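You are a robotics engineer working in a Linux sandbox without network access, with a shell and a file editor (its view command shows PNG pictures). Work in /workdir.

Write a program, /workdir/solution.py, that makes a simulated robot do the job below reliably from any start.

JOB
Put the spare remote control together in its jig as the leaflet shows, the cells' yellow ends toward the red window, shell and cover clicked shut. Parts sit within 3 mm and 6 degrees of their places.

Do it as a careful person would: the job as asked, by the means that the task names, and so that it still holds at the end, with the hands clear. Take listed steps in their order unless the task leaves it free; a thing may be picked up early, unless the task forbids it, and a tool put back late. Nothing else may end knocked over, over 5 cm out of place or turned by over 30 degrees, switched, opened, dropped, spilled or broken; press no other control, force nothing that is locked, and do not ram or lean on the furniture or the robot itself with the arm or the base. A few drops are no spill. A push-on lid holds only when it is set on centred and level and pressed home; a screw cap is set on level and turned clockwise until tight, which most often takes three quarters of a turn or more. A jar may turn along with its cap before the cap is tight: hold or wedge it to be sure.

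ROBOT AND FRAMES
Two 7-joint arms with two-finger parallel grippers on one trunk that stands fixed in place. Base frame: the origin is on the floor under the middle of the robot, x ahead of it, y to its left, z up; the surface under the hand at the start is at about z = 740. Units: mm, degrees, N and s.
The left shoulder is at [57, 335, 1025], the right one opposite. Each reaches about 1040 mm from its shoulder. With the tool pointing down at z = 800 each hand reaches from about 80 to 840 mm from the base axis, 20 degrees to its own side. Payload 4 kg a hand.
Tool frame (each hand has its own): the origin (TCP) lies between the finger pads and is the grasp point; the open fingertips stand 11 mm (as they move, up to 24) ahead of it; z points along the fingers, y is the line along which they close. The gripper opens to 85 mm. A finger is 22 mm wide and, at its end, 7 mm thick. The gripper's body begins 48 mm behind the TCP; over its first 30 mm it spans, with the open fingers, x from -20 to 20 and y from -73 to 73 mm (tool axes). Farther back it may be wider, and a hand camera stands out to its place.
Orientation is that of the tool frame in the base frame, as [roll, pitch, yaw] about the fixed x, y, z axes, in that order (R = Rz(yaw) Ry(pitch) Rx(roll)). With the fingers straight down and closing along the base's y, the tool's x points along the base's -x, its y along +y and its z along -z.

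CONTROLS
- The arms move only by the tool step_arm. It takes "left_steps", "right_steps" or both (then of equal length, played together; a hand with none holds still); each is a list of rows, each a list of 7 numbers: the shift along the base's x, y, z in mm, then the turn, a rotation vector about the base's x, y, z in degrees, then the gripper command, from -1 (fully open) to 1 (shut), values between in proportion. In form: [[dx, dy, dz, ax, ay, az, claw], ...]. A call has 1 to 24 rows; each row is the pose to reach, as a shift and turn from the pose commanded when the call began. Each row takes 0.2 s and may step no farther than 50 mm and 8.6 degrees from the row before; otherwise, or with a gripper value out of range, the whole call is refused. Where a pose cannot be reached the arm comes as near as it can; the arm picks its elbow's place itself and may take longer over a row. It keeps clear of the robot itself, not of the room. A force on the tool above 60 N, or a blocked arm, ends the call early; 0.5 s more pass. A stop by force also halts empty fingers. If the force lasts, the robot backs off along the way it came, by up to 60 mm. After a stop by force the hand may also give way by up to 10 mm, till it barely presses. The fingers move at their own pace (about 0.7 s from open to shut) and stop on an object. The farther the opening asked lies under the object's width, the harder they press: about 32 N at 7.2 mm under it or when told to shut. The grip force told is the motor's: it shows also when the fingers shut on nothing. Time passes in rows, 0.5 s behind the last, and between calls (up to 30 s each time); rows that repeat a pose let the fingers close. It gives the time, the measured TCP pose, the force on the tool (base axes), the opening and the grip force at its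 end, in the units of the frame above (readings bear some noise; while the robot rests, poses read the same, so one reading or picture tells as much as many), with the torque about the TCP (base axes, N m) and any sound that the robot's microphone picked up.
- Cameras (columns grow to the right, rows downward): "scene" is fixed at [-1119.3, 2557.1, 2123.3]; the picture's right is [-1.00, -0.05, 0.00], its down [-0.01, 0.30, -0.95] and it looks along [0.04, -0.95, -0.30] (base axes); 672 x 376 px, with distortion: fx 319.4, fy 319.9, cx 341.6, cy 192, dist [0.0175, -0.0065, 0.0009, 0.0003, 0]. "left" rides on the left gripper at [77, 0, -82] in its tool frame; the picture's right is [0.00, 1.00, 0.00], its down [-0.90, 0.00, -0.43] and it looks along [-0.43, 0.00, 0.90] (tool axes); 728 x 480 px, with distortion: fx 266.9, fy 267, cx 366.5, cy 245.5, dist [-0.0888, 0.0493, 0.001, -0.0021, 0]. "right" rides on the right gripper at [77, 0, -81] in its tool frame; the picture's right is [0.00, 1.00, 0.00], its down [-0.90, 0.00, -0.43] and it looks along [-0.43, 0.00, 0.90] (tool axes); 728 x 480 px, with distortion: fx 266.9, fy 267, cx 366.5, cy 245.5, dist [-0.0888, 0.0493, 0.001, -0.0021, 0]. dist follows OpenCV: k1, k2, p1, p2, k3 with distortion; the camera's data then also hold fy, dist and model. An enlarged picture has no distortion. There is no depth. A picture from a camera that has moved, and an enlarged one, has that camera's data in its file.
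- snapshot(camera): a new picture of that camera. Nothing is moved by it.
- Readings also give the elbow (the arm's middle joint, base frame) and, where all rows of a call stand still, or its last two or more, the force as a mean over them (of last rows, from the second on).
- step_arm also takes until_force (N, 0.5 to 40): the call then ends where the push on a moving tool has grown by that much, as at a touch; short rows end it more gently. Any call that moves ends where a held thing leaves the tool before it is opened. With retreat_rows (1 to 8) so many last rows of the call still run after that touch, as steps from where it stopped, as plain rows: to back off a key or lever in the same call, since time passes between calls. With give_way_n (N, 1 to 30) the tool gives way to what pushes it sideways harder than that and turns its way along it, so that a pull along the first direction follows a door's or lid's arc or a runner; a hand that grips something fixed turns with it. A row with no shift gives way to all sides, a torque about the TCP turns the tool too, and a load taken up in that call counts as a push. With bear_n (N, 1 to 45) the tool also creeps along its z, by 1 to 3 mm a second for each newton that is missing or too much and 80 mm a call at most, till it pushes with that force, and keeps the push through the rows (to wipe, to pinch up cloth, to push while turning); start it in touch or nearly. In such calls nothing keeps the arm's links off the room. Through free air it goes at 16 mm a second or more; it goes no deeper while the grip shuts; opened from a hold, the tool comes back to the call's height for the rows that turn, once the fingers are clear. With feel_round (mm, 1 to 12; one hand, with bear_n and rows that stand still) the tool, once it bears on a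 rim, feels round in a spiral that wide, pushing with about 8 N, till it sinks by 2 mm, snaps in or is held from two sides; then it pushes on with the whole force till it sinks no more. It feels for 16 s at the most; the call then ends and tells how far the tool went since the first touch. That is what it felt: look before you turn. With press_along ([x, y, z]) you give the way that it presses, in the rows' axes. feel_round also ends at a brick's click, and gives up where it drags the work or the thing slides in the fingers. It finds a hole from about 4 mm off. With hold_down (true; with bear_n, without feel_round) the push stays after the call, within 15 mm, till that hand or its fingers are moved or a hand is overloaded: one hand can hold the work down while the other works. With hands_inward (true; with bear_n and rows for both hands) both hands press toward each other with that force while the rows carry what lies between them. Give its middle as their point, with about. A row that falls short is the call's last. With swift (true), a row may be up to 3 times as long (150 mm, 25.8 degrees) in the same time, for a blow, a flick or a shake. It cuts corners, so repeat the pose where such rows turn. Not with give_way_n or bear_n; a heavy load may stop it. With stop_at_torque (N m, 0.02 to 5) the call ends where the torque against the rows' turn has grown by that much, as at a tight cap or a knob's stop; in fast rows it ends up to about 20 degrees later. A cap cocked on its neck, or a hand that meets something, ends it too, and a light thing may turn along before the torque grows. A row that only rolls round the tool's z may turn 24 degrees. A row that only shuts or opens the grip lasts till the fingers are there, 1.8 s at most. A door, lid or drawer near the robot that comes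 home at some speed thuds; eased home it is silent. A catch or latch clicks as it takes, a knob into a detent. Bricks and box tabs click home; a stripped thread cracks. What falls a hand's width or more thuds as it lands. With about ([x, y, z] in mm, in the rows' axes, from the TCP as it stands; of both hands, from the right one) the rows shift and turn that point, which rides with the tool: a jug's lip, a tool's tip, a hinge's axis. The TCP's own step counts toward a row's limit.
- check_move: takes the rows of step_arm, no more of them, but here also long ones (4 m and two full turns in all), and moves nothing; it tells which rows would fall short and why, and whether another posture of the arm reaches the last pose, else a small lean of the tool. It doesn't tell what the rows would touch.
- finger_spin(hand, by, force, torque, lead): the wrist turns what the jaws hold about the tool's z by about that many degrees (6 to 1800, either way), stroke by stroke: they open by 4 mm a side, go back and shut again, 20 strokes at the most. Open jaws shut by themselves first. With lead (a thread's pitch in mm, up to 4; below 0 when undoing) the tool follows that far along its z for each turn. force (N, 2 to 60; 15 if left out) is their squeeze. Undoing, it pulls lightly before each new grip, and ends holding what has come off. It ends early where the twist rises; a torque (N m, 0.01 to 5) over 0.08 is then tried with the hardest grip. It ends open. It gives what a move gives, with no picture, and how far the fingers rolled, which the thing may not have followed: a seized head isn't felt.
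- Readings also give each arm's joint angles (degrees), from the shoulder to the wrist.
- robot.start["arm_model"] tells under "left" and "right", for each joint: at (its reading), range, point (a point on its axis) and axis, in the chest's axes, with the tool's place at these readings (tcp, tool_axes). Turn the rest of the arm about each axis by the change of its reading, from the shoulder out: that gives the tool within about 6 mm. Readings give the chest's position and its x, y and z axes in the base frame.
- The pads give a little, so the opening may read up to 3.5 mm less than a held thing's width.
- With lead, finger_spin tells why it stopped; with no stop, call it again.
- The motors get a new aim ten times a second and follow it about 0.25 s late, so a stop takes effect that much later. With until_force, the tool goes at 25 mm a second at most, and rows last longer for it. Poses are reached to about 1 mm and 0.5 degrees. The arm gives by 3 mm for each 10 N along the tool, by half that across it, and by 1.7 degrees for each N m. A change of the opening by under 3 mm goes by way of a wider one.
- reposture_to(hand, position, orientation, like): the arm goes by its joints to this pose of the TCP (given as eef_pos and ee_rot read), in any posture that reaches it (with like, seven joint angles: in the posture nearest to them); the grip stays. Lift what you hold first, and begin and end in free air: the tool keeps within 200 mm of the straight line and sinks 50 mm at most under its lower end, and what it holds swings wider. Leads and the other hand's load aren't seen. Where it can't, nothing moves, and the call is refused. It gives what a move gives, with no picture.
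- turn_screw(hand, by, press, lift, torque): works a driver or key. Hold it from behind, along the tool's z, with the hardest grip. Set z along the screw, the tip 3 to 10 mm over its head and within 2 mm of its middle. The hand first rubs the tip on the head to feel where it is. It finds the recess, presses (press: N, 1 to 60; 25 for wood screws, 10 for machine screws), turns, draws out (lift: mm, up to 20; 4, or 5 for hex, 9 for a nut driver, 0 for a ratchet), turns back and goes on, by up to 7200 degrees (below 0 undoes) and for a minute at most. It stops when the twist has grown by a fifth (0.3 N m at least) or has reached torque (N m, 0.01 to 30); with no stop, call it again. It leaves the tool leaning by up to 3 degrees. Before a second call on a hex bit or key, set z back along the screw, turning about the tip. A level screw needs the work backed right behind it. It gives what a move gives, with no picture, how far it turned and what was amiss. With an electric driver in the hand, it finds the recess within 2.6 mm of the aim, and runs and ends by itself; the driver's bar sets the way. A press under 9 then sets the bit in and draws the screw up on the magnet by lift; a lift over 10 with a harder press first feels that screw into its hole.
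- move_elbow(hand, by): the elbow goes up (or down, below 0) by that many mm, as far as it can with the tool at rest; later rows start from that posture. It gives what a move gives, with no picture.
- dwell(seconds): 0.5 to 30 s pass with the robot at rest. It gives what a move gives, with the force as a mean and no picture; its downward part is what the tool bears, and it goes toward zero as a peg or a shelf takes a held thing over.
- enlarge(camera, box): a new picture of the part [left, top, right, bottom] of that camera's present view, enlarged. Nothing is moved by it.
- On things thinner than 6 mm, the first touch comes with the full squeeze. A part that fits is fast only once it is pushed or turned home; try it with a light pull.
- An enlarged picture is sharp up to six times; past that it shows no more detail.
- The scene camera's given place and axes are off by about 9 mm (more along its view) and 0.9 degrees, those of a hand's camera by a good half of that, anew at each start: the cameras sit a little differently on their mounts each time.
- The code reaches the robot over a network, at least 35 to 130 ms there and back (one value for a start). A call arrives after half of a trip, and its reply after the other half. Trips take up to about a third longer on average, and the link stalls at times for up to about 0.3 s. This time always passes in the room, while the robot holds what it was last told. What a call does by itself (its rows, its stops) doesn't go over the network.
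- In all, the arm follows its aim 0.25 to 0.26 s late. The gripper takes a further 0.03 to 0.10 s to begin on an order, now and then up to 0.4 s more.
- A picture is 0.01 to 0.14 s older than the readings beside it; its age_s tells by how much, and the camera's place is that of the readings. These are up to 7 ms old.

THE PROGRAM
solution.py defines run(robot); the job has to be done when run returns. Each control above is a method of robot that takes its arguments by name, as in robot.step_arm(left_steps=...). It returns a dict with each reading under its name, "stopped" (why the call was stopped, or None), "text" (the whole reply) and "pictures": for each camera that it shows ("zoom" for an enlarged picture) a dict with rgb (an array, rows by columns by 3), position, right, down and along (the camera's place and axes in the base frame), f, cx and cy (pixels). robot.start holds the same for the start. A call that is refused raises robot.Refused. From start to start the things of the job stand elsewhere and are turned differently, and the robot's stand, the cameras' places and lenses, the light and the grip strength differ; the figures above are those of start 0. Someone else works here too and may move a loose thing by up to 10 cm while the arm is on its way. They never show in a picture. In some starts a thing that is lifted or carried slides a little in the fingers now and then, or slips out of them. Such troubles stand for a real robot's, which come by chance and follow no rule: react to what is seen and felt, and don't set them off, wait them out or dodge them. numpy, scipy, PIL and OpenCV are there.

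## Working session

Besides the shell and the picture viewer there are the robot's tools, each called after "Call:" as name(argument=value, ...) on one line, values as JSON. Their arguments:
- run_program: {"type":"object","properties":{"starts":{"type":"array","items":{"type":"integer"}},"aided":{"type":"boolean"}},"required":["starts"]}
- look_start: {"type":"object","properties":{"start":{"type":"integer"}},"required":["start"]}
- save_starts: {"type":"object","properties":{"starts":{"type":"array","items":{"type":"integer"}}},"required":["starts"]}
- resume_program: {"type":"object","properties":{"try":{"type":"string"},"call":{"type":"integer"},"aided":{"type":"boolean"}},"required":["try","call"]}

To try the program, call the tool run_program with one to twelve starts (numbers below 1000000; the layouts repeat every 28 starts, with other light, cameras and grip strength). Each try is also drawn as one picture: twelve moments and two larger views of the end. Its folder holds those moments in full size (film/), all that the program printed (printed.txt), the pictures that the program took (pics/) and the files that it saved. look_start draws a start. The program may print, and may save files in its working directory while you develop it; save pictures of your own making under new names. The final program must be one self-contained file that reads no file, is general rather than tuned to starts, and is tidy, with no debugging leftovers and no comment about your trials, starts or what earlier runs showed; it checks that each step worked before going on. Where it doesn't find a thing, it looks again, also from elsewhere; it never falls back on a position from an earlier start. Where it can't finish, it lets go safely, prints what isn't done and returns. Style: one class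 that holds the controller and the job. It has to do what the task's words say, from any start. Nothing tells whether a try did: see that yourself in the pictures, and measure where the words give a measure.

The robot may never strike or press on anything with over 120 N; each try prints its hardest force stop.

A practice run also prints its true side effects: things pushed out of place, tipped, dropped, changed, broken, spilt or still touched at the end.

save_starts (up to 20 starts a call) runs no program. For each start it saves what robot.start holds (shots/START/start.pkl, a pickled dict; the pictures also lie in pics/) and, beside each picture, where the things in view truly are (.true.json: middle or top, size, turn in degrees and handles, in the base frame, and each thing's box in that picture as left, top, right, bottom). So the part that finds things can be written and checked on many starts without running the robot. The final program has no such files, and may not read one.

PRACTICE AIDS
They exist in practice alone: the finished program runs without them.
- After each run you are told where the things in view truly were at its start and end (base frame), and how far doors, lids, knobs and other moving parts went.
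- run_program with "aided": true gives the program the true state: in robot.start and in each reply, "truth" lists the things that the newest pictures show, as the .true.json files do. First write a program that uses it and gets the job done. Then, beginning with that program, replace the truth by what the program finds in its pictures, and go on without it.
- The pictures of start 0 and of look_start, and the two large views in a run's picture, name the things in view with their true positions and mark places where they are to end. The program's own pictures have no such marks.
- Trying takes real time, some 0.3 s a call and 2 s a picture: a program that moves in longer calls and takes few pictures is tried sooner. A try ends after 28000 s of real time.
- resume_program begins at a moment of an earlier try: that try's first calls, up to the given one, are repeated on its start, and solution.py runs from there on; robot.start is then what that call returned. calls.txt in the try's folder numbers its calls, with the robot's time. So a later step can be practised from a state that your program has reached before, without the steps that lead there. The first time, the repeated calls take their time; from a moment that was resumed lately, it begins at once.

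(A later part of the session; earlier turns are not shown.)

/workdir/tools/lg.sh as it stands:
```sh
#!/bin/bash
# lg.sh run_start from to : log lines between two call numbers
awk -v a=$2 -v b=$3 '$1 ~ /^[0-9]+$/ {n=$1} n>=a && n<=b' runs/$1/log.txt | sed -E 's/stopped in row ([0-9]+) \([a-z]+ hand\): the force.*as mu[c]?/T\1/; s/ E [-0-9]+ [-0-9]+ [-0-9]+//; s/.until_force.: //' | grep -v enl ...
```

Call:
run_program(starts=[35,36,37,38,39,40,41,42], aided=true)

```text
start 35: the program ran to its end; ended at 580 s after 227 calls; force stops 0; side effects: none; picture: runs/025_start35/film.png
truly, at the start (base frame, mm): front shell middle [582.0, 320.0, 757.0], turned -93.0 degrees; rubber keypad middle [661.0, 300.0, 757.0], turned -93.0 degrees; green circuit board middle [744.0, 108.0, 750.0], turned 72.0 degrees; red window middle [595.0, -315.0, 755.0], turned -90.0 degrees; spring contact middle [517.0, -136.0, 747.0], turned -29.0 degrees; back shell middle [750.0, -280.0, 759.0], turned -90.0 degrees; battery cell middle [716.0, -149.0, 750.0], turned -82.0 degrees; battery cell middle [461.0, -304.0, 747.0], turned -54.0 degrees; battery cover middle [531.0, -384.0, 746.0], turned -63.0 degrees; remote jig middle [630.0, 0.0, 755.0], turned -90.0 degrees; keypad mat middle [662.0, 316.0, 746.0], turned -93.0 degrees; battery mat middle [670.0, -280.0, 753.0], turned -90.0 degrees
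truly, at the end (base frame, mm): front shell middle [630.0, 0.0, 760.0], turned -90.0 degrees; rubber keypad middle [633.0, -1.0, 762.0], turned -90.0 degrees; green circuit board middle [744.0, 108.0, 750.0], turned 72.0 degrees; red window middle [595.0, -315.0, 755.0], turned -90.0 degrees; spring contact middle [517.0, -136.0, 747.0], turned -29.0 degrees; back shell middle [750.0, -280.0, 759.0], turned -90.0 degrees; battery cell middle [716.0, -149.0, 750.0], turned -82.0 degrees; battery cell middle [461.0, -304.0, 747.0], turned -54.0 degrees; battery cover middle [531.0, -384.0, 746.0], turned -63.0 degrees; keypad mat middle [662.0, 316.0, 746.0], turned -93.0 degrees; battery mat middle [670.0, -280.0, 753.0], turned -90.0 degrees
Setback with the front shell: it slipped from the fingers
truth lead front shell
truth fit front shell
Setback with the keypad: it slipped from the fingers
Setback with the keypad: no hand can move the keypad to a free place
Setback with the keypad: no hand can move the keypad to a free place
Setback with the keypad: no hand can move the keypad to a free place
Stopped: dev stop
Not fitted: keypad, board, window, back shell, spring, first cell, second cell, cover
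t 579.7 clicks 0 injected ['front shell']

start 36: the program ran to its end; ended at 452 s after 172 calls; force stops 0; side effects: none; picture: runs/025_start36/film.png
truly, at the start (base frame, mm): front shell middle [578.0, 224.0, 757.0], turned -87.0 degrees; rubber keypad middle [659.0, 213.0, 757.0], turned -87.0 degrees; green circuit board middle [759.0, 105.0, 754.0], turned -89.0 degrees; red window middle [595.0, -365.0, 755.0], turned -90.0 degrees; spring contact middle [752.0, -324.0, 752.0], turned 52.0 degrees; back shell middle [532.0, -145.0, 753.0], turned 84.0 degrees; battery cell middle [482.0, -364.0, 747.0], turned -132.0 degrees; battery cell middle [472.0, -97.0, 747.0], turned -89.0 degrees; battery cover middle [695.0, -473.0, 746.0], turned 168.0 degrees; battery mat middle [670.0, -330.0, 753.0], turned -90.0 degrees; remote jig middle [630.0, -50.0, 755.0], turned -90.0 degrees; keypad mat middle [658.0, 228.0, 746.0], turned -87.0 degrees
truly, at the end (base frame, mm): front shell middle [630.0, -50.0, 760.0], turned -90.0 degrees; rubber keypad middle [627.0, -66.0, 762.0], turned -90.0 degrees; green circuit board middle [759.0, 105.0, 754.0], turned -89.0 degrees; red window middle [595.0, -365.0, 755.0], turned -90.0 degrees; back shell middle [532.0, -145.0, 753.0], turned 84.0 degrees; battery cell middle [482.0, -364.0, 747.0], turned -132.0 degrees; battery cell middle [472.0, -97.0, 747.0], turned -89.0 degrees; battery cover middle [695.0, -473.0, 746.0], turned 168.0 degrees; battery mat middle [670.0, -330.0, 753.0], turned -90.0 degrees; keypad mat middle [658.0, 228.0, 746.0], turned -87.0 degrees
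Setback with the front shell: it slipped from the fingers
Setback with the keypad: stopped in row 2 (left hand): the held thing left the tool; the commanded pose is now the measured one
Setback with the keypad: it slipped from the fingers
Setback with the keypad: no hand can move the keypad to a free place
Setback with the keypad: no hand can move the keypad to a free place
Setback with the keypad: no hand can move the keypad to a free place
Stopped: dev stop
Not fitted: keypad, board, window, back shell, spring, first cell, second cell, cover
t 452.3 clicks 0 injected ['front shell']

start 37: the program ran to its end; ended at 1331 s after 579 calls; force stops 0; side effects: none; picture: runs/025_start37/film.png
truly, at the start (base frame, mm): front shell middle [528.0, 259.0, 757.0], turned -89.0 degrees; rubber keypad middle [609.0, 245.0, 757.0], turned -89.0 degrees; green circuit board middle [688.0, 262.0, 760.0], turned -89.0 degrees; red window middle [557.0, -329.0, 755.0], turned -87.0 degrees; spring contact middle [702.0, -82.0, 747.0], turned 8.0 degrees; back shell middle [783.0, -297.0, 754.0], turned 180.0 degrees; battery cell middle [645.0, -251.0, 752.0], turned 178.0 degrees; battery cell middle [680.0, 22.0, 747.0], turned -172.0 degrees; battery cover middle [634.0, -400.0, 750.0], turned -92.0 degrees; battery mat middle [630.0, -289.0, 753.0], turned -87.0 degrees; keypad mat middle [608.0, 261.0, 746.0], turned -89.0 degrees; remote jig middle [580.0, 0.0, 755.0], turned -90.0 degrees
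truly, at the end (base frame, mm): front shell middle [580.0, 0.0, 760.0], turned -90.0 degrees; rubber keypad middle [580.0, -15.0, 757.0], turned -90.0 degrees; green circuit board middle [581.0, 4.0, 767.0], turned -90.0 degrees; red window middle [580.0, -83.0, 769.0], turned -90.0 degrees; spring contact middle [700.0, 97.0, 743.0], turned 45.0 degrees; back shell middle [580.0, 0.0, 773.0], turned -90.0 degrees; battery cell middle [645.0, -251.0, 752.0], turned 178.0 degrees; battery cell middle [680.0, 22.0, 747.0], turned -172.0 degrees; battery cover middle [634.0, -400.0, 750.0], turned -92.0 degrees; keypad mat middle [608.0, 261.0, 746.0], turned -89.0 degrees; battery mat middle [630.0, -289.0, 753.0], turned -87.0 degrees
Setback with the front shell: it slipped from the fingers
truth lead front shell
Setback with the keypad: it slipped from the fingers
Setback with the window: it slipped from the fingers
Setback with the back shell: it slipped from the fingers
Setback with the back shell: the fingers missed the back shell
truth lead back shell
truth fit back shell
Setback with the spring: it slipped from the fingers
truth lead spring
truth fit spring
Setback with the spring: giving up
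Stopped: dev stop
Not fitted: spring, first cell, second cell, cover
t 1331.1 clicks 1 injected ['front shell', 'keypad', 'window', 'back shell', 'spring']

start 38: the program ran to its end; ended at 1536 s after 680 calls; force stops 0; side effects: none; picture: runs/025_start38/film.png
truly, at the start (base frame, mm): front shell middle [622.0, 393.0, 757.0], turned -94.0 degrees; rubber keypad middle [701.0, 372.0, 757.0], turned -94.0 degrees; green circuit board middle [755.0, 257.0, 751.0], turned -3.0 degrees; red window middle [645.0, -215.0, 755.0], turned -90.0 degrees; spring contact middle [800.0, -21.0, 747.0], turned 46.0 degrees; back shell middle [800.0, -180.0, 759.0], turned -90.0 degrees; battery cell middle [605.0, -255.0, 752.0], turned -84.0 degrees; battery cell middle [515.0, -165.0, 747.0], turned 67.0 degrees; battery cover middle [681.0, -442.0, 744.0], turned -48.0 degrees; remote jig middle [680.0, 100.0, 755.0], turned -90.0 degrees; keypad mat middle [702.0, 388.0, 746.0], turned -94.0 degrees; battery mat middle [720.0, -180.0, 753.0], turned -90.0 degrees
truly, at the end (base frame, mm): front shell middle [680.0, 99.0, 760.0], turned -90.0 degrees; rubber keypad middle [680.0, 84.0, 757.0], turned -90.0 degrees; green circuit board middle [681.0, 103.0, 767.0], turned -90.0 degrees; red window middle [680.0, 15.0, 769.0], turned -90.0 degrees; spring contact middle [680.0, 183.0, 772.0], turned -90.0 degrees; back shell middle [680.0, 99.0, 773.0], turned -90.0 degrees; battery cell middle [689.0, 156.0, 773.0], turned -90.0 degrees; battery cell middle [672.0, 156.0, 773.0], turned -90.0 degrees; battery cover middle [645.0, 143.0, 771.0], turned -103.0 degrees; keypad mat middle [702.0, 388.0, 746.0], turned -94.0 degrees
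Setback with the front shell: it slipped from the fingers
Setback with the spring: no hand can move the spring to a free place
truth lead spring
Setback with the first cell: it slipped from the fingers
Setback with the cover: it slipped from the fingers
Setback with the cover: no hand can move the cover to a free place
Setback with the cover: no hand can move the cover to a free place
Setback with the cover: no hand can move the cover to a free place
Stopped: dev stop
Not fitted: cover
t 1535.7 clicks 3 injected ['front shell', 'first cell', 'cover']

start 39: the program ran to its end; ended at 898 s after 384 calls; force stops 0; side effects: none; picture: runs/025_start39/film.png
truly, at the start (base frame, mm): front shell middle [631.0, 351.0, 757.0], turned -84.0 degrees; rubber keypad middle [712.0, 345.0, 757.0], turned -84.0 degrees; green circuit board middle [790.0, 369.0, 760.0], turned -84.0 degrees; red window middle [632.0, -270.0, 755.0], turned -87.0 degrees; spring contact middle [584.0, -21.0, 747.0], turned -108.0 degrees; back shell middle [751.0, -200.0, 758.0], turned -169.0 degrees; battery cell middle [590.0, -49.0, 747.0], turned 22.0 degrees; battery cell middle [812.0, -24.0, 747.0], turned 101.0 degrees; battery cover middle [601.0, -379.0, 746.0], turned -143.0 degrees; battery mat middle [705.0, -231.0, 753.0], turned -87.0 degrees; keypad mat middle [711.0, 360.0, 746.0], turned -84.0 degrees; remote jig middle [680.0, 50.0, 755.0], turned -90.0 degrees
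truly, at the end (base frame, mm): front shell middle [681.0, 50.0, 760.0], turned -90.0 degrees; rubber keypad middle [680.0, 35.0, 757.0], turned -90.0 degrees; green circuit board middle [680.0, 54.0, 767.0], turned -90.0 degrees; red window middle [663.0, -183.0, 747.0], turned 127.0 degrees; spring contact middle [584.0, -21.0, 747.0], turned -108.0 degrees; back shell middle [754.0, -213.0, 758.0], turned -154.0 degrees; battery cell middle [590.0, -49.0, 747.0], turned 22.0 degrees; battery cover middle [606.0, -384.0, 746.0], turned -140.0 degrees; keypad mat middle [711.0, 360.0, 746.0], turned -84.0 degrees
Setback with the board: it slipped from the fingers
Setback with the window: it slipped from the fingers
Setback with the window: it slipped from the fingers
Setback with the window: stopped in row 1 (right hand): the held thing left the tool; the commanded pose is now the measured one
Setback with the window: it slipped from the fingers
Setback with the window: it slipped from the fingers
Setback with the window: no hand can move the window to a free place
Setback with the window: no hand can move the window to a free place
Setback with the window: no hand can move the window to a free place
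Stopped: dev stop
Not fitted: window, back shell, spring, first cell, second cell, cover
t 898.1 clicks 0 injected ['board', 'window', 'window']

start 40: the program ran to its end; ended at 1319 s after 667 calls; force stops 0; side effects: none; picture: runs/025_start40/film.png
truly, at the start (base frame, mm): front shell middle [640.0, 397.0, 757.0], turned -88.0 degrees; rubber keypad middle [721.0, 384.0, 757.0], turned -88.0 degrees; green circuit board middle [864.0, 448.0, 755.0], turned 19.0 degrees; red window middle [657.0, -207.0, 755.0], turned -92.0 degrees; spring contact middle [636.0, -87.0, 752.0], turned -175.0 degrees; back shell middle [905.0, -218.0, 753.0], turned -64.0 degrees; battery cell middle [535.0, -140.0, 747.0], turned -15.0 degrees; battery cell middle [680.0, -311.0, 750.0], turned 112.0 degrees; battery cover middle [505.0, -270.0, 744.0], turned 41.0 degrees; remote jig middle [680.0, 100.0, 755.0], turned -90.0 degrees; battery mat middle [734.0, -174.0, 753.0], turned -92.0 degrees; keypad mat middle [720.0, 399.0, 746.0], turned -88.0 degrees
truly, at the end (base frame, mm): front shell middle [680.0, 100.0, 760.0], turned -90.0 degrees; rubber keypad middle [680.0, 85.0, 757.0], turned -90.0 degrees; green circuit board middle [681.0, 103.0, 767.0], turned -90.0 degrees; red window middle [679.0, 15.0, 769.0], turned -90.0 degrees; spring contact middle [680.0, 185.0, 772.0], turned -90.0 degrees; back shell middle [680.0, 100.0, 773.0], turned -90.0 degrees; battery cell middle [689.0, 156.0, 773.0], turned -90.0 degrees; battery cell middle [671.0, 156.0, 773.0], turned -90.0 degrees; battery cover middle [680.0, 160.0, 779.0], turned 90.0 degrees; keypad mat middle [720.0, 399.0, 746.0], turned -88.0 degrees
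Setback with the front shell: it slipped from the fingers
Setback with the second cell: the fingers met something over the second cell
Setback with the second cell: it slipped from the fingers
The remote control is assembled.
t 1318.7 clicks 4 injected ['front shell', 'second cell']

start 41: the program ran to its end; ended at 1876 s after 919 calls; force stops 0; side effects: none; picture: runs/025_start41/film.png
truly, at the start (base frame, mm): front shell middle [540.0, 230.0, 757.0], turned -90.0 degrees; rubber keypad middle [620.0, 214.0, 757.0], turned -90.0 degrees; green circuit board middle [762.0, 282.0, 751.0], turned 122.0 degrees; red window middle [545.0, -350.0, 755.0], turned -90.0 degrees; spring contact middle [476.0, -52.0, 747.0], turned 23.0 degrees; back shell middle [699.0, -315.0, 759.0], turned -90.0 degrees; battery cell middle [414.0, -362.0, 747.0], turned 146.0 degrees; battery cell middle [715.0, 17.0, 747.0], turned 14.0 degrees; battery cover middle [630.0, -290.0, 749.0], turned -85.0 degrees; keypad mat middle [620.0, 230.0, 746.0], turned -90.0 degrees; battery mat middle [619.0, -315.0, 753.0], turned -90.0 degrees; remote jig middle [580.0, -50.0, 755.0], turned -90.0 degrees
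truly, at the end (base frame, mm): front shell middle [580.0, -51.0, 760.0], turned -90.0 degrees; rubber keypad middle [580.0, -66.0, 757.0], turned -90.0 degrees; green circuit board middle [580.0, -46.0, 767.0], turned -90.0 degrees; red window middle [580.0, -135.0, 769.0], turned -90.0 degrees; spring contact middle [578.0, 26.0, 776.0], turned -180.0 degrees; back shell middle [580.0, -51.0, 773.0], turned -90.0 degrees; battery cell middle [414.0, -362.0, 747.0], turned 146.0 degrees; battery cell middle [459.0, -20.0, 747.0], turned -90.0 degrees; battery cover middle [630.0, -290.0, 749.0], turned -85.0 degrees; battery mat middle [619.0, -315.0, 753.0], turned -90.0 degrees; keypad mat middle [620.0, 230.0, 746.0], turned -90.0 degrees
Setback with the front shell: it slipped from the fingers
truth lead front shell
truth fit front shell
truth lead spring
Setback with the spring: it slipped from the fingers
Setback with the spring: the spring is not where it was
truth lead spring
truth fit spring
Setback with the first cell: the first cell is not where it was
Setback with the first cell: it slipped from the fingers
Setback with the first cell: the first cell does not go into its place
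Setback with the first cell: the first cell does not go into its place
Setback with the first cell: the first cell does not go into its place
Stopped: dev stop
Not fitted: first cell, second cell, cover
t 1875.8 clicks 1 injected ['front shell', 'spring', 'first cell']

start 42: the program ran to its end; ended at 1996 s after 1052 calls; force stops 0; side effects: none; picture: runs/025_start42/film.png
truly, at the start (base frame, mm): front shell middle [560.0, 302.0, 757.0], turned -107.0 degrees; rubber keypad middle [632.0, 263.0, 757.0], turned -107.0 degrees; green circuit board middle [781.0, 301.0, 756.0], turned 167.0 degrees; red window middle [596.0, -371.0, 755.0], turned -89.0 degrees; spring contact middle [762.0, -96.0, 747.0], turned 146.0 degrees; back shell middle [612.0, -600.0, 750.0], turned 173.0 degrees; battery cell middle [775.0, -345.0, 752.0], turned -85.0 degrees; battery cell middle [468.0, -272.0, 747.0], turned -112.0 degrees; battery cover middle [770.0, -202.0, 746.0], turned -36.0 degrees; remote jig middle [630.0, -50.0, 755.0], turned -90.0 degrees; battery mat middle [670.0, -334.0, 753.0], turned -89.0 degrees; keypad mat middle [637.0, 278.0, 746.0], turned -107.0 degrees
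truly, at the end (base frame, mm): front shell middle [630.0, -51.0, 760.0], turned -90.0 degrees; rubber keypad middle [629.0, -67.0, 757.0], turned -90.0 degrees; green circuit board middle [631.0, -47.0, 767.0], turned -90.0 degrees; red window middle [630.0, -135.0, 769.0], turned -90.0 degrees; spring contact middle [629.0, 29.0, 775.0], turned 126.0 degrees; back shell middle [630.0, -51.0, 773.0], turned -90.0 degrees; battery cell middle [775.0, -345.0, 752.0], turned -85.0 degrees; battery cell middle [481.0, -19.0, 747.0], turned -90.0 degrees; battery cover middle [770.0, -202.0, 746.0], turned -36.0 degrees; keypad mat middle [637.0, 278.0, 746.0], turned -107.0 degrees; battery mat middle [670.0, -334.0, 753.0], turned -89.0 degrees
Setback with the front shell: it slipped from the fingers
truth lead front shell
truth fit front shell
Setback with the keypad: it slipped from the fingers
Setback with the keypad: it slipped from the fingers
truth lead keypad
Setback with the back shell: it slipped from the fingers
truth lead spring
Setback with the spring: it slipped from the fingers
Setback with the first cell: it slipped from the fingers
Setback with the first cell: it does not sit right
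Setback with the first cell: the first cell does not go into its place
Setback with the first cell: the first cell does not go into its place
Setback with the first cell: the first cell does not go into its place
Stopped: dev stop
Not fitted: first cell, second cell, cover
t 1996.5 clicks 1 injected ['front shell', 'keypad', 'keypad', 'back shell', 'spring', 'first cell']
```

```bash
cd /workdir; for s in 35 36; do echo == $s; grep -v -E " (miss|found|cal) " runs/025_start$s/notes.txt | cut -c1-170; done
```

```text
== 35
57 table -0.3
65 seen front shell [1.2 0.92 0.1 [-0.3 -0.1 0.3 0.1 0.0]]
65 plan front shell left 0.0 52 68 True 0.0
68 hover front shell [-0.3 0.2 0.6 0.2 -0.2 0.0] 0.93
72 grip front shell [-0.6 -0.0 0.4 0.1 0.1 0.2] 52.0
74 held front shell [-0.2 -0.1 0.5 -0.1 -0.1 0.2] 0.88 [-0.6 -0.1 1.0 -0.4 -0.3 0.2] 0.86 52.0
74 INJECT front shell 15
75 SETBACK front shell it slipped from the fingers
85 seen front shell [1.2 0.89 7.5 [0.3 0.6 0.1 0.2 7.0]]
92 seen front shell [1.1 0.43 2.7 [-1.1 -47.5 -2.3 179.8 7.0]]
110 seen front shell [1.2 0.35 4.2 [-1.3 -61.4 -0.9 -0.4 7.0]]
118 seen front shell [1.2 0.71 7.7 [0.5 6.6 0.8 -179.8 7.0]]
127 seen front shell [1.1 0.29 3.6 [30.6 -31.3 -18.6 0.9 7.0]]
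135 seen front shell [1.2 0.68 7.2 [0.3 6.9 0.6 -179.5 7.0]]
144 seen front shell [1.1 0.41 7.9 [0.5 -35.2 -7.6 0.5 7.0]]
144 TRUTH LEAD front shell [622.0 50.0 770.0] -91.0 7
152 seen front shell [1.1 0.37 7.6 [-0.6 -61.1 -1.4 -0.2 7.0]]
152 TRUTH FIT 0.86 7.6 [0.2 0.3 0.1 0.2 7.0]
152 plan front shell left 0.0 52 68 True 0.0
155 hover front shell [-0.3 -0.0 0.4 0.4 -0.2 0.0] 0.85
159 grip front shell [-0.5 0.1 -0.4 0.1 0.1 -0.1] 52.0
161 held front shell [-0.4 -0.1 -0.3 0.2 -0.4 -0.0] 0.84 [-0.4 -0.1 -0.4 0.6 -0.4 -0.0] 0.84 52.0
163 held front shell [-0.4 -0.1 -0.3 0.2 -0.4 -0.0] 0.89 [-1.1 -0.1 0.1 0.6 -0.4 -0.0] 0.86 52.0
168 down front shell [0 0] 0.0 [-0.1 0.4 0.8 -0.1 -0.2 -0.1]
175 set front shell [0.1 0.6 0.0 -0.7 -0.1 -0.1] 0.93 truth [-0.1 -0.1 0.0 0.0 0.0]
185 seen keypad [1.3 0.92 0.2 [0.1 0.4 -0.0 0.1 0.0]]
185 plan keypad left 0.0 43 59 True 0.0
188 hover keypad [-0.1 -0.4 0.3 0.2 -0.2 -0.1] 1.00
194 grip keypad [0.3 -0.6 -0.1 -0.1 0.0 -0.2] 42.9
196 held keypad [-0.1 -0.2 0.2 0.1 -0.4 0.0] 0.95 [-0.3 -0.1 0.4 0.2 -0.3 0.1] 0.95 42.9
197 SETBACK keypad it slipped from the fingers
207 seen keypad [1.3 0.95 0.5 [-0.3 -0.3 0.3 0.1 0.0]]
207 SETBACK keypad no hand can move the keypad to a free place
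216 seen keypad [1.2 0.99 0.5 [-0.2 -0.1 0.3 0.1 0.0]]
216 SETBACK keypad no hand can move the keypad to a free place
224 seen keypad [1.2 0.99 0.7 [-0.3 -0.3 0.6 0.1 0.0]]
224 SETBACK keypad no hand can move the keypad to a free place
== 36
56 table -0.3
64 seen front shell [1.2 0.97 0.2 [0.1 -0.0 -0.1 -0.2 0.0]]
64 plan front shell left 0.0 52 68 True 0.0
67 hover front shell [-0.2 0.2 0.5 0.2 0.0 0.0] 0.97
71 grip front shell [-0.2 -0.6 -0.5 -0.2 -0.0 0.0] 52.3
73 held front shell [-0.0 -0.0 0.4 0.1 0.0 0.1] 0.89 [-0.3 -0.1 0.9 -0.4 0.0 0.1] 0.92 52.3
73 INJECT front shell 200
74 SETBACK front shell it slipped from the fingers
84 seen front shell [1.2 0.96 0.2 [0.3 0.3 -0.1 0.4 0.0]]
92 seen front shell [1.2 0.97 0.3 [0.5 0.2 -0.2 0.5 0.0]]
92 plan front shell left 0.0 52 68 True 0.0
94 hover front shell [-0.2 -0.0 0.5 0.2 -0.0 -0.1] 0.97
98 grip front shell [0.6 0.3 -0.0 -0.0 -0.2 -0.0] 52.1
100 held front shell [-0.0 0.0 0.4 0.3 0.0 -0.1] 0.92 [-0.7 0.0 1.0 -0.1 -0.2 -0.1] 0.92 52.1
102 held front shell [0.0 0.1 0.4 0.2 -0.0 -0.1] 0.91 [-0.2 0.0 0.7 0.3 -0.0 -0.1] 0.88 52.1
106 down front shell [0 0] 0.0 [-0.2 0.3 0.2 0.1 0.1 0.1]
113 set front shell [0.1 0.1 -0.3 -0.4 0.1 0.2] 0.92 truth [0.0 -0.1 0.0 0.1 0.0]
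122 seen keypad [1.3 0.96 0.2 [-0.4 -0.6 -0.0 -0.1 0.0]]
122 plan keypad left 5.0 43 59 True 0.2
125 hover keypad [-0.2 -0.0 0.5 -0.2 -0.1 -0.1] 0.98
130 grip keypad [-0.0 0.2 0.4 -0.2 0.0 -0.2] 43.1
132 held keypad [-0.1 0.1 0.1 -0.2 -0.1 -0.2] 0.95 [-0.2 0.0 0.2 -0.4 -0.1 -0.3] 0.95 43.1
134 held keypad [-0.1 0.1 0.1 -0.1 -0.1 -0.3] 0.97 [-0.2 0.0 0.3 -0.4 -0.0 -0.3] 0.99 43.1
138 SETBACK keypad stopped in row 2 (left hand): the held thing left the tool; the commanded pose is now the measured one
139 SETBACK keypad it slipped from the fingers
152 seen keypad [1.1 0.99 0.1 [-0.1 -0.1 0.5 0.3 0.0]]
152 SETBACK keypad no hand can move the keypad to a free place
161 seen keypad [1.1 0.99 0.4 [-0.3 -0.1 0.1 0.3 0.0]]
161 SETBACK keypad no hand can move the keypad to a free place
169 seen keypad [1.1 0.97 0.3 [-0.2 -0.0 0.2 0.3 0.0]]
169 SETBACK keypad no hand can move the keypad to a free place
```

```bash
cd /workdir; tools/lg.sh 025_start35 192 199; echo; tools/lg.sh 025_start36 128 141; python3 tools/show.py tmp/a.png 1500 '025_start35/0207*' '025_start36/0152*'; cat tools/show.py
```

```text
192 t454 step l 3 P 660.6 300.2 777.9 R -179.9 0.0 87.3 g 59.1 F -0 0 0 J 3 55 1 70 -1 55 -89  
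## miss [0.5 -0.2 -0.0] 70.1
193 t455 step l 3 P 660.6 300.2 778.0 R -179.9 0.0 87.3 g 46.0 F 1 1 -0 J 3 55 1 70 -1 55 -89  
194 t457 step l 5 P 660.6 300.3 778.0 R -179.9 0.1 87.3 g 42.9 F -0 0 0 J 3 55 1 70 -1 55 -89  
## grip keypad [0.3 -0.6 -0.1 -0.1 0.0 -0.2] 42.9
195 t458 step l 4 P 661.4 300.8 813.2 R -179.9 0.0 87.3 g 42.9 F -0 0 -0 J 3 52 1 68 -1 60 -89  
## held keypad [-0.1 -0.2 0.2 0.1 -0.4 0.0] 0.95 [-0.3 -0.1 0.4 0.2 -0.3 0.1] 0.95 42.9
197 t462 step l 13 P 629.7 -13.8 799.1 R -179.8 -0.4 89.9 g 39.8 F -1 0 1 J 33 62 4 48 -4 70 -119  stopped in row 13 (left hand): the held thing left the tool; the comma
## SETBACK keypad it slipped from the fingers
198 t463 step l 2 P 629.7 -13.8 799.9 R -179.8 -0.3 89.9 g 38.0 F -0 -0 0 J 33 62 4 48 -4 70 -119  
199 t464 step l 4 P 631.8 -14.7 833.8 R -179.9 -0.3 90.0 g 38.0 F -0 0 -0 J 33 61 4 45 -4 74 -119  

128 t314 step l 3 P 658.7 210.7 778.2 R 179.7 5.0 93.1 g 58.8 F -0 -1 -1 J 8 55 -1 70 -5 54 -99  
## miss [-0.1 0.1 0.5] 69.8
129 t315 step l 3 P 658.7 210.7 778.2 R 179.7 5.0 93.1 g 46.0 F 0 1 -1 J 8 55 -1 70 -5 54 -99  
130 t317 step l 5 P 658.8 210.7 778.3 R 179.7 5.0 93.1 g 43.1 F -0 0 0 J 8 55 -1 70 -5 54 -99  
## grip keypad [-0.0 0.2 0.4 -0.2 0.0 -0.2] 43.1
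131 t318 step l 4 P 658.0 210.0 813.7 R 179.7 5.0 93.1 g 43.1 F 0 -2 -1 J 8 52 -1 69 -5 58 -99  
## held keypad [-0.1 0.1 0.1 -0.2 -0.1 -0.2] 0.95 [-0.2 0.0 0.2 -0.4 -0.1 -0.3] 0.95 43.1
133 t322 step l 12 P 629.6 -68.6 801.5 R 179.8 4.8 90.8 g 43.1 F 0 0 0 J 34 64 1 43 -6 70 -122  
## held keypad [-0.1 0.1 0.1 -0.1 -0.1 -0.3] 0.97 [-0.2 0.0 0.3 -0.4 -0.0 -0.3] 0.99 43.1
135 t323 step l 3 P 630.8 -68.9 791.2 R 179.8 4.9 90.8 g 43.1 F -1 -0 0 J 34 65 1 43 -6 69 -122  
136 t324 step l 3 P 630.7 -67.8 790.9 R 179.8 4.9 90.8 g 43.1 F 0 -0 0 J 34 65 1 44 -6 68 -122  
## miss [-0.6 0.2 -0.1] 43.5
137 t325 step l 2 P 630.1 -67.7 790.7 R -178.7 4.6 90.9 g 43.1 F -0 0 -0 J 33 67 1 40 -6 72 -122  
138 t327 step l 2 P 629.9 -67.7 790.9 R -180.0 4.6 90.3 g 41.6 F 1 -0 -0 J 34 65 2 43 -6 69 -122  stopped in row 2 (left hand): the held thing left the tool; the comman
## SETBACK keypad stopped in row 2 (left hand): the held thing left the tool; the commanded pose is now the measured one
139 t328 step l 2 P 629.9 -67.7 790.8 R -180.0 4.6 90.3 g 37.9 F 1 1 1 J 34 65 2 43 -6 69 -122  stopped in row 1 (left hand): the held thing left the tool; the comman
## SETBACK keypad it slipped from the fingers
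140 t329 step l 2 P 629.9 -67.7 790.9 R -180.0 4.6 90.3 g 37.9 F -1 -0 -0 J 34 65 2 43 -6 69 -122  
141 t330 step l 4 P 628.8 -68.1 826.8 R 179.9 4.6 90.3 g 38.2 F -0 -0 0 J 34 63 2 41 -6 73 -122  
# show.py out.png width glob... : montage of saved pictures
exec(open('/workdir/tools/dev.py').read())
W=int(sys.argv[2]); ims=[]
for g in sys.argv[3:]:
    for f in sorted(glob.glob('/workdir/runs/'+g+'.pkl')):
        for p in pics_of(f):
            im=cv2.resize((255*np.clip(p.image/np.percentile(p.image,99),0,1)**.55).astype(np.uint8),(W,int(W*.66)),interpolation=cv2.INTER_AREA)
            cv2.putText(im,f.split('runs/')[1][:-4],(4,12),0,.4,(255,0,0)); ims.append(im)
n=max(1,1500//W); ims+=[ims[0]*0]*(-len(ims)%n)
cv2.imwrite(sys.argv[1],np.vstack([np.hstack(ims[k:k+n]) for k in range(0,len(ims),n)])[...,::-1])
```

View /workdir/tmp/a.png

```text
read_image /workdir/tmp/a.png failed: ret.returncode=1, ret.stderr=b'convert: the picture is 1500x5940 pixels; each side may be at most 4096\n'
```

```bash
cd /workdir; python3 tools/show.py tmp/a.png 500 '025_start35/0207*' '025_start36/0152*'
```

```text
(no output)
```

View /workdir/tmp/a.png

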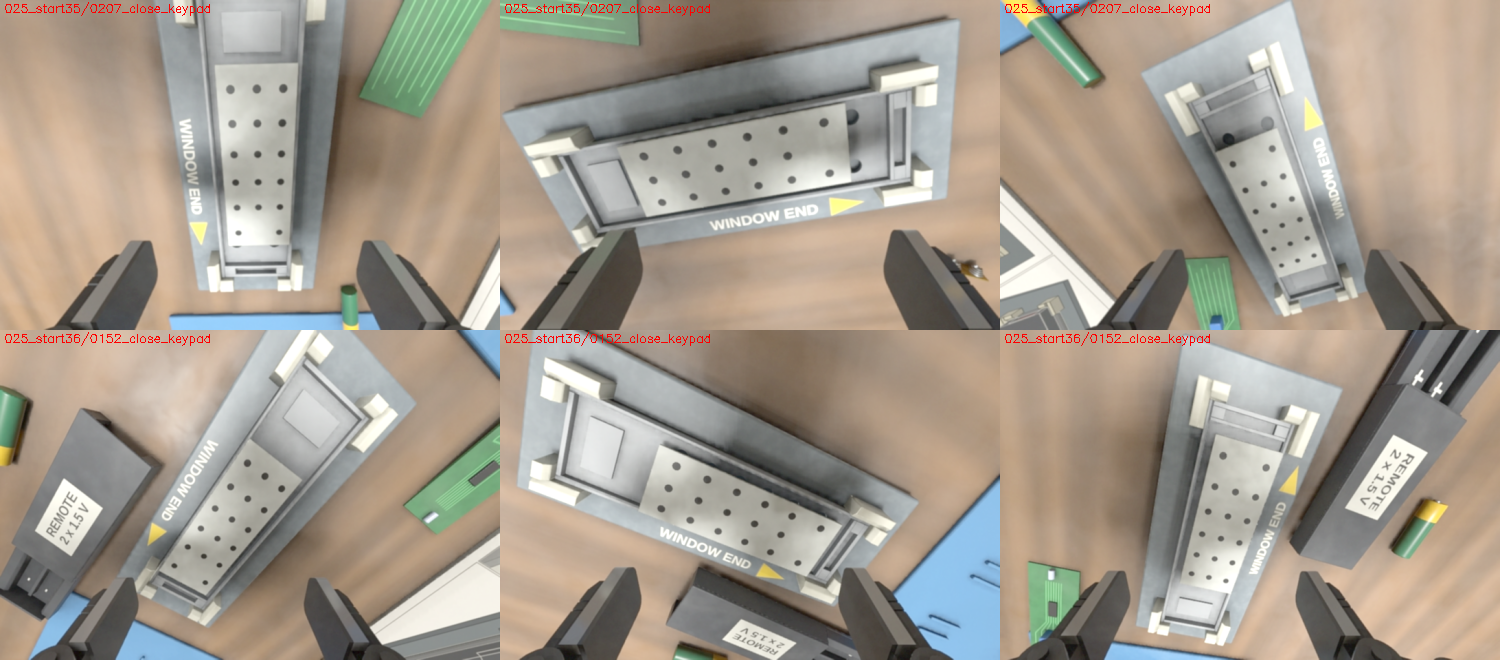

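```bash
cd /workdir; f(){ grep -v -E " (miss|found|cal|hover|table) " runs/025_start$1/notes.txt | awk -v a=$2 -v b=$3 '$1>=a && $1<=b' | cut -c1-150; }; echo == 39; f 39 190 400; echo == 37; f 37 74 130;  f 37 260 600
```

```text
== 39
193 set board [0.0 0.2 0.0 -3.2 0.2 -0.2] 0.75 truth [0.5 -0.5 -0.0 -0.1 0.0]
202 seen window [0.9 0.64 0.9 [0.8 -0.4 0.9 -179.9 0.0]]
202 plan window right 0.0 4.8 20.8 True 0.0
210 grip window [0.3 -0.1 -0.6 -0.3 -0.1 0.1] 4.8
212 held window [-0.2 -0.0 0.0 0.6 -0.2 -0.1] 0.63 [-0.0 -0.6 0.8 0.5 -0.6 -0.1] 0.84 4.8
212 INJECT window 80
213 SETBACK window it slipped from the fingers
224 seen window
240 seen window [1.0 0.83 0.9 [-0.5 -0.3 -0.8 180.0 0.0]]
240 plan window right 0.0 4.8 20.8 True 0.0
250 grip window [-0.6 -0.6 0.6 -0.1 -0.1 0.1] 4.9
251 SETBACK window it slipped from the fingers
252 SETBACK window stopped in row 1 (right hand): the held thing left the tool; the commanded pose is now the measured one
263 seen window [1.0 0.79 92.6 [-0.0 -0.3 0.2 11.5 90.0]]
271 seen window [1.0 0.69 91.5 [-0.2 -0.2 0.2 164.1 90.0]]
271 plan window left 45.0 30.0 46.0 False 0.6
281 grip window [0.1 -1.1 -1.2 0.2 -0.2 0.1] 30.1
281 INJECT window 200
282 SETBACK window it slipped from the fingers
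295 seen window [1.0 0.69 91.6 [0.1 -0.6 0.4 93.1 90.0]]
295 plan window left 45.0 30.0 46.0 False 0.6
304 grip window [0.7 -1.8 -1.3 0.0 -0.2 -0.3] 31.6
306 held window [0.0 0.8 -1.6 -0.2 -0.4 0.0] 0.34 [1.0 0.5 -1.8 -2.2 3.5 0.1] 0.94 31.6
308 SETBACK window it slipped from the fingers
320 seen window [0.7 0.88 89.7 [0.4 -0.8 0.8 26.3 90.0]]
328 seen window [0.6 0.75 93.0 [0.3 -0.5 0.9 148.1 90.0]]
328 SETBACK window no hand can move the window to a free place
338 seen window [0.5 0.72 89.2 [0.2 -0.6 0.3 113.4 90.0]]
355 seen window [0.5 0.80 95.7 [-0.1 -0.7 0.3 -24.5 90.0]]
355 SETBACK window no hand can move the window to a free place
365 seen window [0.5 0.70 89.5 [0.1 -0.5 0.2 83.0 90.0]]
381 seen window [0.6 0.74 97.2 [0.2 -0.6 0.9 147.3 90.0]]
381 SETBACK window no hand can move the window to a free place
== 37
78 grip front shell [0.3 1.4 0.2 0.1 -0.1 0.1] 51.8
80 held front shell [-0.2 -0.4 0.5 -0.2 0.1 -0.1] 0.82 [-0.4 -0.4 0.9 -0.1 0.1 -0.1] 0.88 51.8
80 INJECT front shell 30
81 SETBACK front shell it slipped from the fingers
91 seen front shell [1.1 0.25 6.5 [2.9 -63.4 -6.7 -176.1 12.0]]
108 seen front shell [1.1 0.41 4.6 [-2.0 -66.2 -4.7 179.9 12.0]]
116 seen front shell [1.1 0.24 1.9 [-5.0 -93.0 -14.4 178.0 12.0]]
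125 seen front shell [1.1 0.38 11.5 [-1.2 -53.5 -5.1 -0.0 12.0]]
125 TRUTH LEAD front shell [568.0 68.0 770.0] -91.0 12
269 seen window [1.0 0.66 0.2 [-0.3 0.4 -0.1 179.7 0.0]]
269 plan window right 0.0 4.8 20.8 True 0.0
277 grip window [-0.3 0.5 0.2 -0.3 0.2 0.0] 4.5
279 held window [-0.4 -0.3 -0.0 0.3 -0.0 -0.1] 0.90 [-0.4 -0.7 0.4 0.2 -0.1 -0.3] 0.91 4.5
279 INJECT window 30
280 SETBACK window it slipped from the fingers
291 seen window
309 seen window [1.0 0.78 0.5 [0.5 -0.2 1.6 179.8 0.0]]
309 plan window right 0.0 4.8 20.8 True 0.0
316 grip window [0.7 0.3 -0.6 -0.1 -0.1 0.2] 5.0
318 held window [-0.3 0.2 0.0 -0.5 -0.2 -0.1] 0.72 [-0.2 -0.2 0.3 -0.8 -0.7 -0.2] 0.85 5.0
320 held window [-0.3 -0.2 -0.0 0.0 -0.1 -0.0] 0.60 [-0.3 -0.7 0.3 -0.5 -0.4 0.0] 0.60 4.9
323 down window [0 0] 0.0 [0.0 -0.6 -0.4 0.0 -0.0 -0.1]
327 press window [8] -0.9 0
333 set window [0.2 -0.5 -0.0 -0.5 -1.8 0.5] 0.76 truth [0.7 -0.2 0.2 -0.3 0.0]
343 seen back shell [0.6 0.79 2.4 [0.1 0.0 0.6 -0.5 2.0]]
343 plan back shell right 5.0 52 68 True 0.5
351 grip back shell [0.1 -0.1 -0.6 0.0 0.1 -0.0] 52.1
353 held back shell [2.0 0.2 -0.1 -0.0 -0.6 -0.1] 0.79 [1.9 0.2 -0.6 -0.1 -0.2 -0.1] 0.86 52.1
355 INJECT back shell 80
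356 SETBACK back shell it slipped from the fingers
366 seen back shell [0.8 0.32 19.7 [2.5 0.4 -3.4 176.8 33.0]]
384 seen back shell [0.7 0.46 1.8 [55.4 101.2 7.7 177.7 33.0]]
384 plan back shell left 0.0 52 68 True 0.0
394 grip back shell [0.1 -0.5 0.1 -0.1 0.0 -0.0] 42.6
395 SETBACK back shell the fingers missed the back shell
406 seen back shell [0.7 0.40 9.5 [50.2 91.0 9.8 -3.1 33.0]]
428 seen back shell [0.6 0.30 13.9 [1.9 -0.5 -4.3 -1.8 33.0]]
438 seen back shell [0.5 0.40 1.9 [54.9 134.1 7.4 -2.6 33.0]]
447 seen back shell [0.6 0.41 22.9 [0.9 -0.1 -6.5 -0.8 33.0]]
447 TRUTH LEAD back shell [528.0 -92.0 765.0] -88.0 33
456 seen back shell [0.7 0.28 23.1 [2.0 -0.5 -4.3 176.5 33.0]]
456 TRUTH FIT 0.76 33.5 [0.3 -0.5 0.4 -0.7 33.0]
456 plan back shell left 0.0 52 68 True 0.0
465 grip back shell [0.4 0.2 -0.4 0.1 0.1 -0.1] 51.9
467 held back shell [-0.7 0.4 -0.3 -0.1 0.1 0.1] 0.87 [-0.7 0.4 -0.4 -0.2 0.1 0.1] 0.87 51.9
470 held back shell [-0.8 0.3 0.1 -0.2 0.4 -0.0] 0.83 [-0.8 0.3 0.2 -0.4 0.4 -0.1] 0.89 51.9
473 down back shell [0 0] 0.0 [-0.6 -0.0 0.4 0.0 0.0 -0.1]
478 press back shell [8] -0.5 1
481 press back shell [8] -0.4 1
486 set back shell [-0.3 0.3 -0.0 1.5 1.0 -0.3] 0.77 truth [0.2 -0.2 0.3 -0.3 0.0]
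498 seen spring [0.9 0.70 0.3 [-1.2 -0.8 0.3 -0.5 0.0]]
498 plan spring right 0.0 4.9 20.9 True 0.0
505 grip spring [-0.6 0.5 -0.3 0.0 -0.1 0.1] 5.1
507 held spring [-0.4 0.8 0.0 -0.3 -0.1 -0.1] 0.80 [-0.4 0.7 0.4 -0.0 -0.4 -0.4] 0.90 5.1
509 INJECT spring 3
510 SETBACK spring it slipped from the fingers
521 seen spring [0.8 0.43 1.2 [-121.6 -60.1 41.6 -134.1 90.0]]
540 seen spring [0.7 0.28 89.3 [-120.6 -138.3 40.9 117.2 90.0]]
549 seen spring [0.6 0.50 85.4 [-161.9 -116.9 10.3 -40.7 90.0]]
558 seen spring [0.7 0.40 92.0 [-165.1 -99.4 13.0 -71.0 90.0]]
567 seen spring [0.8 0.26 0.4 [-162.6 -148.2 15.0 132.5 90.0]]
567 TRUTH LEAD spring [700.0 97.0 743.0] 45.0 90
576 seen spring [0.7 0.33 91.3 [-0.1 -0.1 7.9 -157.9 90.0]]
576 TRUTH FIT 0.33 89.1 [-0.2 -1.2 1.6 164.2 90.0]
576 SETBACK spring giving up
```

```bash
cd /workdir; cat src/dev6.py; sed -n 130,140p runs/025_start36/calls.txt | cut -c1-250; grep -h "held thing left" runs/02[05]*/log.txt | wc -l; for d in runs/019* runs/020* runs/025*; do echo -n "$d: "; grep -E "INJECT|SETBACK.*(slipped)" $d/notes.txt | awk '{ if($2=="INJECT") inj=$1; else if ($1-inj>2) printf "%s %s%s; ",$1,$3,$4 } END {print ""}'; done 2>/dev/null
```

```text
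def run(robot):
    def p(t,a): print(t,a['left_eef_pos'][2],a['left_finger_gap'],a['left_finger_force'],a['left_force'][2],(a['stopped'] or '')[:40],[l for l in a['text'].split('\n') if 'left_' not in l and 'right' not in l and 'joints' not in l and 'chest' not in l and 'time' not in l and 'pic' not in l]); return a
    a=p('s',robot.start); z0=a['left_eef_pos'][2]
    for dz,gaps in ((0,(62,56,50,42)),(0,(56,42)),(0,(47,)),(2,(42,))):
        for g in gaps: a=p(g,robot.step_arm(left_steps=[[0,0,0,0,0,0,1-g/42.5]]*5))
        a=robot.step_arm(left_steps=[[0,0,0,0,0,0,1-68/42.5]]*5)
        a=p('back',robot.step_arm(left_steps=[[0,0,round(z0+dz+(1 if gaps==(47,) else 0)-a['left_eef_pos'][2]),0,0,0,1-68/42.5]]*4))
130 317.0 s step_arm
131 318.4 s step_arm
132 318.4 s enlarge
133 321.8 s step_arm
134 321.8 s enlarge
135 323.1 s step_arm
136 324.3 s step_arm
137 325.3 s step_arm
138 326.9 s step_arm
139 327.6 s step_arm
140 328.6 s step_arm
13
runs/019_start1: 
runs/019_start13: 
runs/019_start24: 
runs/019_start9: 
runs/020_start28: 
runs/020_start30: 
runs/020_start31: 
runs/020_start32: 
runs/020_start33: 76 frontshell; 
runs/020_start34: 103 keypadit; 211 boardit; 231 boardit; 307 boardit; 
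runs/025_start35: 197 keypadit; 
runs/025_start36: 139 keypadit; 
runs/025_start37: 
runs/025_start38: 
runs/025_start39: 251 windowit; 308 windowit; 
runs/025_start40: 
runs/025_start41: 
runs/025_start42: 
```

```bash
cd /workdir; grep -E "held keypad" runs/025_start40/notes.txt; cat > solution.py <<'EOF'
def run(robot):
    def p(t,a): print(t,a['time_s'],a['left_finger_gap'],a['left_finger_force'],(a['stopped'] or '')[:60]); return a
    c=1-38/42.5
    for k in range(3):
        a=p('still',robot.step_arm(left_steps=[[0,0,0,0,0,0,c]]*12))
    for k in range(4):
        a=p('tilt',robot.step_arm(left_steps=[[0,0,0,1.5,0,0,c]]*2+[[0,0,0,-1.5,0,0,c]]*2+[[0,0,0,0,0,0,c]]*2))
    for k in range(3):
        a=p('shake',robot.step_arm(left_steps=[[0,0,25,0,0,0,c],[25,0,25,0,0,0,c],[-20,0,25,0,0,0,c],[0,25,25,0,0,0,c],[0,-20,25,0,0,0,c],[0,0,25,0,0,0,c],[0,0,25,0,0,0,c],[0,0,0,0,0,0,c]]))
EOF
```

```text
177 held keypad [-0.4 -0.4 0.1 0.1 -0.2 0.0] 0.93 [-0.5 -0.4 0.2 0.2 -0.2 0.0] 0.97 42.6
179 held keypad [-0.4 -0.4 0.1 0.0 -0.2 -0.0] 0.94 [-0.5 -0.4 0.3 0.1 -0.1 -0.0] 1.00 42.6
```

Call:
resume_program(try="runs/025_start36", call=134)

```text
start 36: the program ran to its end; ended at 345 s after 10 calls; force stops 0; side effects: none; picture: runs/026_start36/film.png
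truly, at the start (base frame, mm): front shell middle [578.0, 224.0, 757.0], turned -87.0 degrees; rubber keypad middle [659.0, 213.0, 757.0], turned -87.0 degrees; green circuit board middle [759.0, 105.0, 754.0], turned -89.0 degrees; red window middle [595.0, -365.0, 755.0], turned -90.0 degrees; spring contact middle [752.0, -324.0, 752.0], turned 52.0 degrees; back shell middle [532.0, -145.0, 753.0], turned 84.0 degrees; battery cell middle [482.0, -364.0, 747.0], turned -132.0 degrees; battery cell middle [472.0, -97.0, 747.0], turned -89.0 degrees; battery cover middle [695.0, -473.0, 746.0], turned 168.0 degrees; battery mat middle [670.0, -330.0, 753.0], turned -90.0 degrees; remote jig middle [630.0, -50.0, 755.0], turned -90.0 degrees; keypad mat middle [658.0, 228.0, 746.0], turned -87.0 degrees
truly, at the end (base frame, mm): front shell middle [630.0, -50.0, 760.0], turned -90.0 degrees; rubber keypad middle [625.0, -66.0, 762.0], turned -90.0 degrees; green circuit board middle [759.0, 105.0, 754.0], turned -89.0 degrees; red window middle [595.0, -365.0, 755.0], turned -90.0 degrees; back shell middle [532.0, -145.0, 753.0], turned 84.0 degrees; battery cell middle [482.0, -364.0, 747.0], turned -132.0 degrees; battery cell middle [472.0, -97.0, 747.0], turned -89.0 degrees; battery cover middle [695.0, -473.0, 746.0], turned 168.0 degrees; remote jig middle [630.0, -50.0, 755.0], turned -90.0 degrees; battery mat middle [670.0, -330.0, 753.0], turned -90.0 degrees; remote leaflet middle [914.0, -75.0, 873.0], turned -91.0 degrees; keypad mat middle [658.0, 228.0, 746.0], turned -87.0 degrees
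still 324.7 42.8 24.8 
still 327.7 42.8 24.5 
still 330.7 42.8 24.6 
tilt 332.4 42.8 25.4 
tilt 334.0 38.1 0.0 stopped in row 6 (left hand): the held thing left the tool; 
tilt 335.8 38.1 0.0 
tilt 337.6 38.1 0.0 
shake 340.0 38.1 0.2 
shake 342.4 38.1 0.1 
shake 344.7 38.1 0.1
```

Call:
resume_program(try="runs/025_start40", call=179)

```text
start 40: the program ran to its end; ended at 419 s after 10 calls; force stops 0; side effects: rc keypad is still touched; picture: runs/027_start40/film.png
truly, at the start (base frame, mm): front shell middle [640.0, 397.0, 757.0], turned -88.0 degrees; rubber keypad middle [721.0, 384.0, 757.0], turned -88.0 degrees; green circuit board middle [864.0, 448.0, 755.0], turned 19.0 degrees; red window middle [657.0, -207.0, 755.0], turned -92.0 degrees; spring contact middle [636.0, -87.0, 752.0], turned -175.0 degrees; back shell middle [905.0, -218.0, 753.0], turned -64.0 degrees; battery cell middle [535.0, -140.0, 747.0], turned -15.0 degrees; battery cell middle [680.0, -311.0, 750.0], turned 112.0 degrees; battery cover middle [505.0, -270.0, 744.0], turned 41.0 degrees; remote jig middle [680.0, 100.0, 755.0], turned -90.0 degrees; battery mat middle [734.0, -174.0, 753.0], turned -92.0 degrees; keypad mat middle [720.0, 399.0, 746.0], turned -88.0 degrees
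truly, at the end (base frame, mm): front shell middle [680.0, 100.0, 760.0], turned -90.0 degrees; rubber keypad middle [684.0, 83.0, 782.0], turned -90.0 degrees; green circuit board middle [864.0, 448.0, 755.0], turned 19.0 degrees; red window middle [657.0, -207.0, 755.0], turned -92.0 degrees; spring contact middle [636.0, -87.0, 752.0], turned -175.0 degrees; back shell middle [905.0, -218.0, 753.0], turned -64.0 degrees; battery cell middle [535.0, -140.0, 747.0], turned -15.0 degrees; battery cell middle [680.0, -311.0, 750.0], turned 112.0 degrees; battery cover middle [505.0, -270.0, 744.0], turned 41.0 degrees; remote jig middle [680.0, 100.0, 755.0], turned -90.0 degrees; battery mat middle [734.0, -174.0, 753.0], turned -92.0 degrees; remote leaflet middle [975.0, 100.0, 873.0], turned -90.0 degrees; keypad mat middle [720.0, 399.0, 746.0], turned -88.0 degrees
still 399.0 42.7 19.2 
still 402.0 42.7 19.4 
still 404.9 42.7 18.6 
tilt 406.7 42.7 19.1 
tilt 408.4 42.7 19.0 
tilt 410.2 42.7 19.2 
tilt 411.9 42.7 19.1 
shake 414.2 42.7 19.5 
shake 416.6 42.7 19.2 
shake 418.9 42.7 19.1
```

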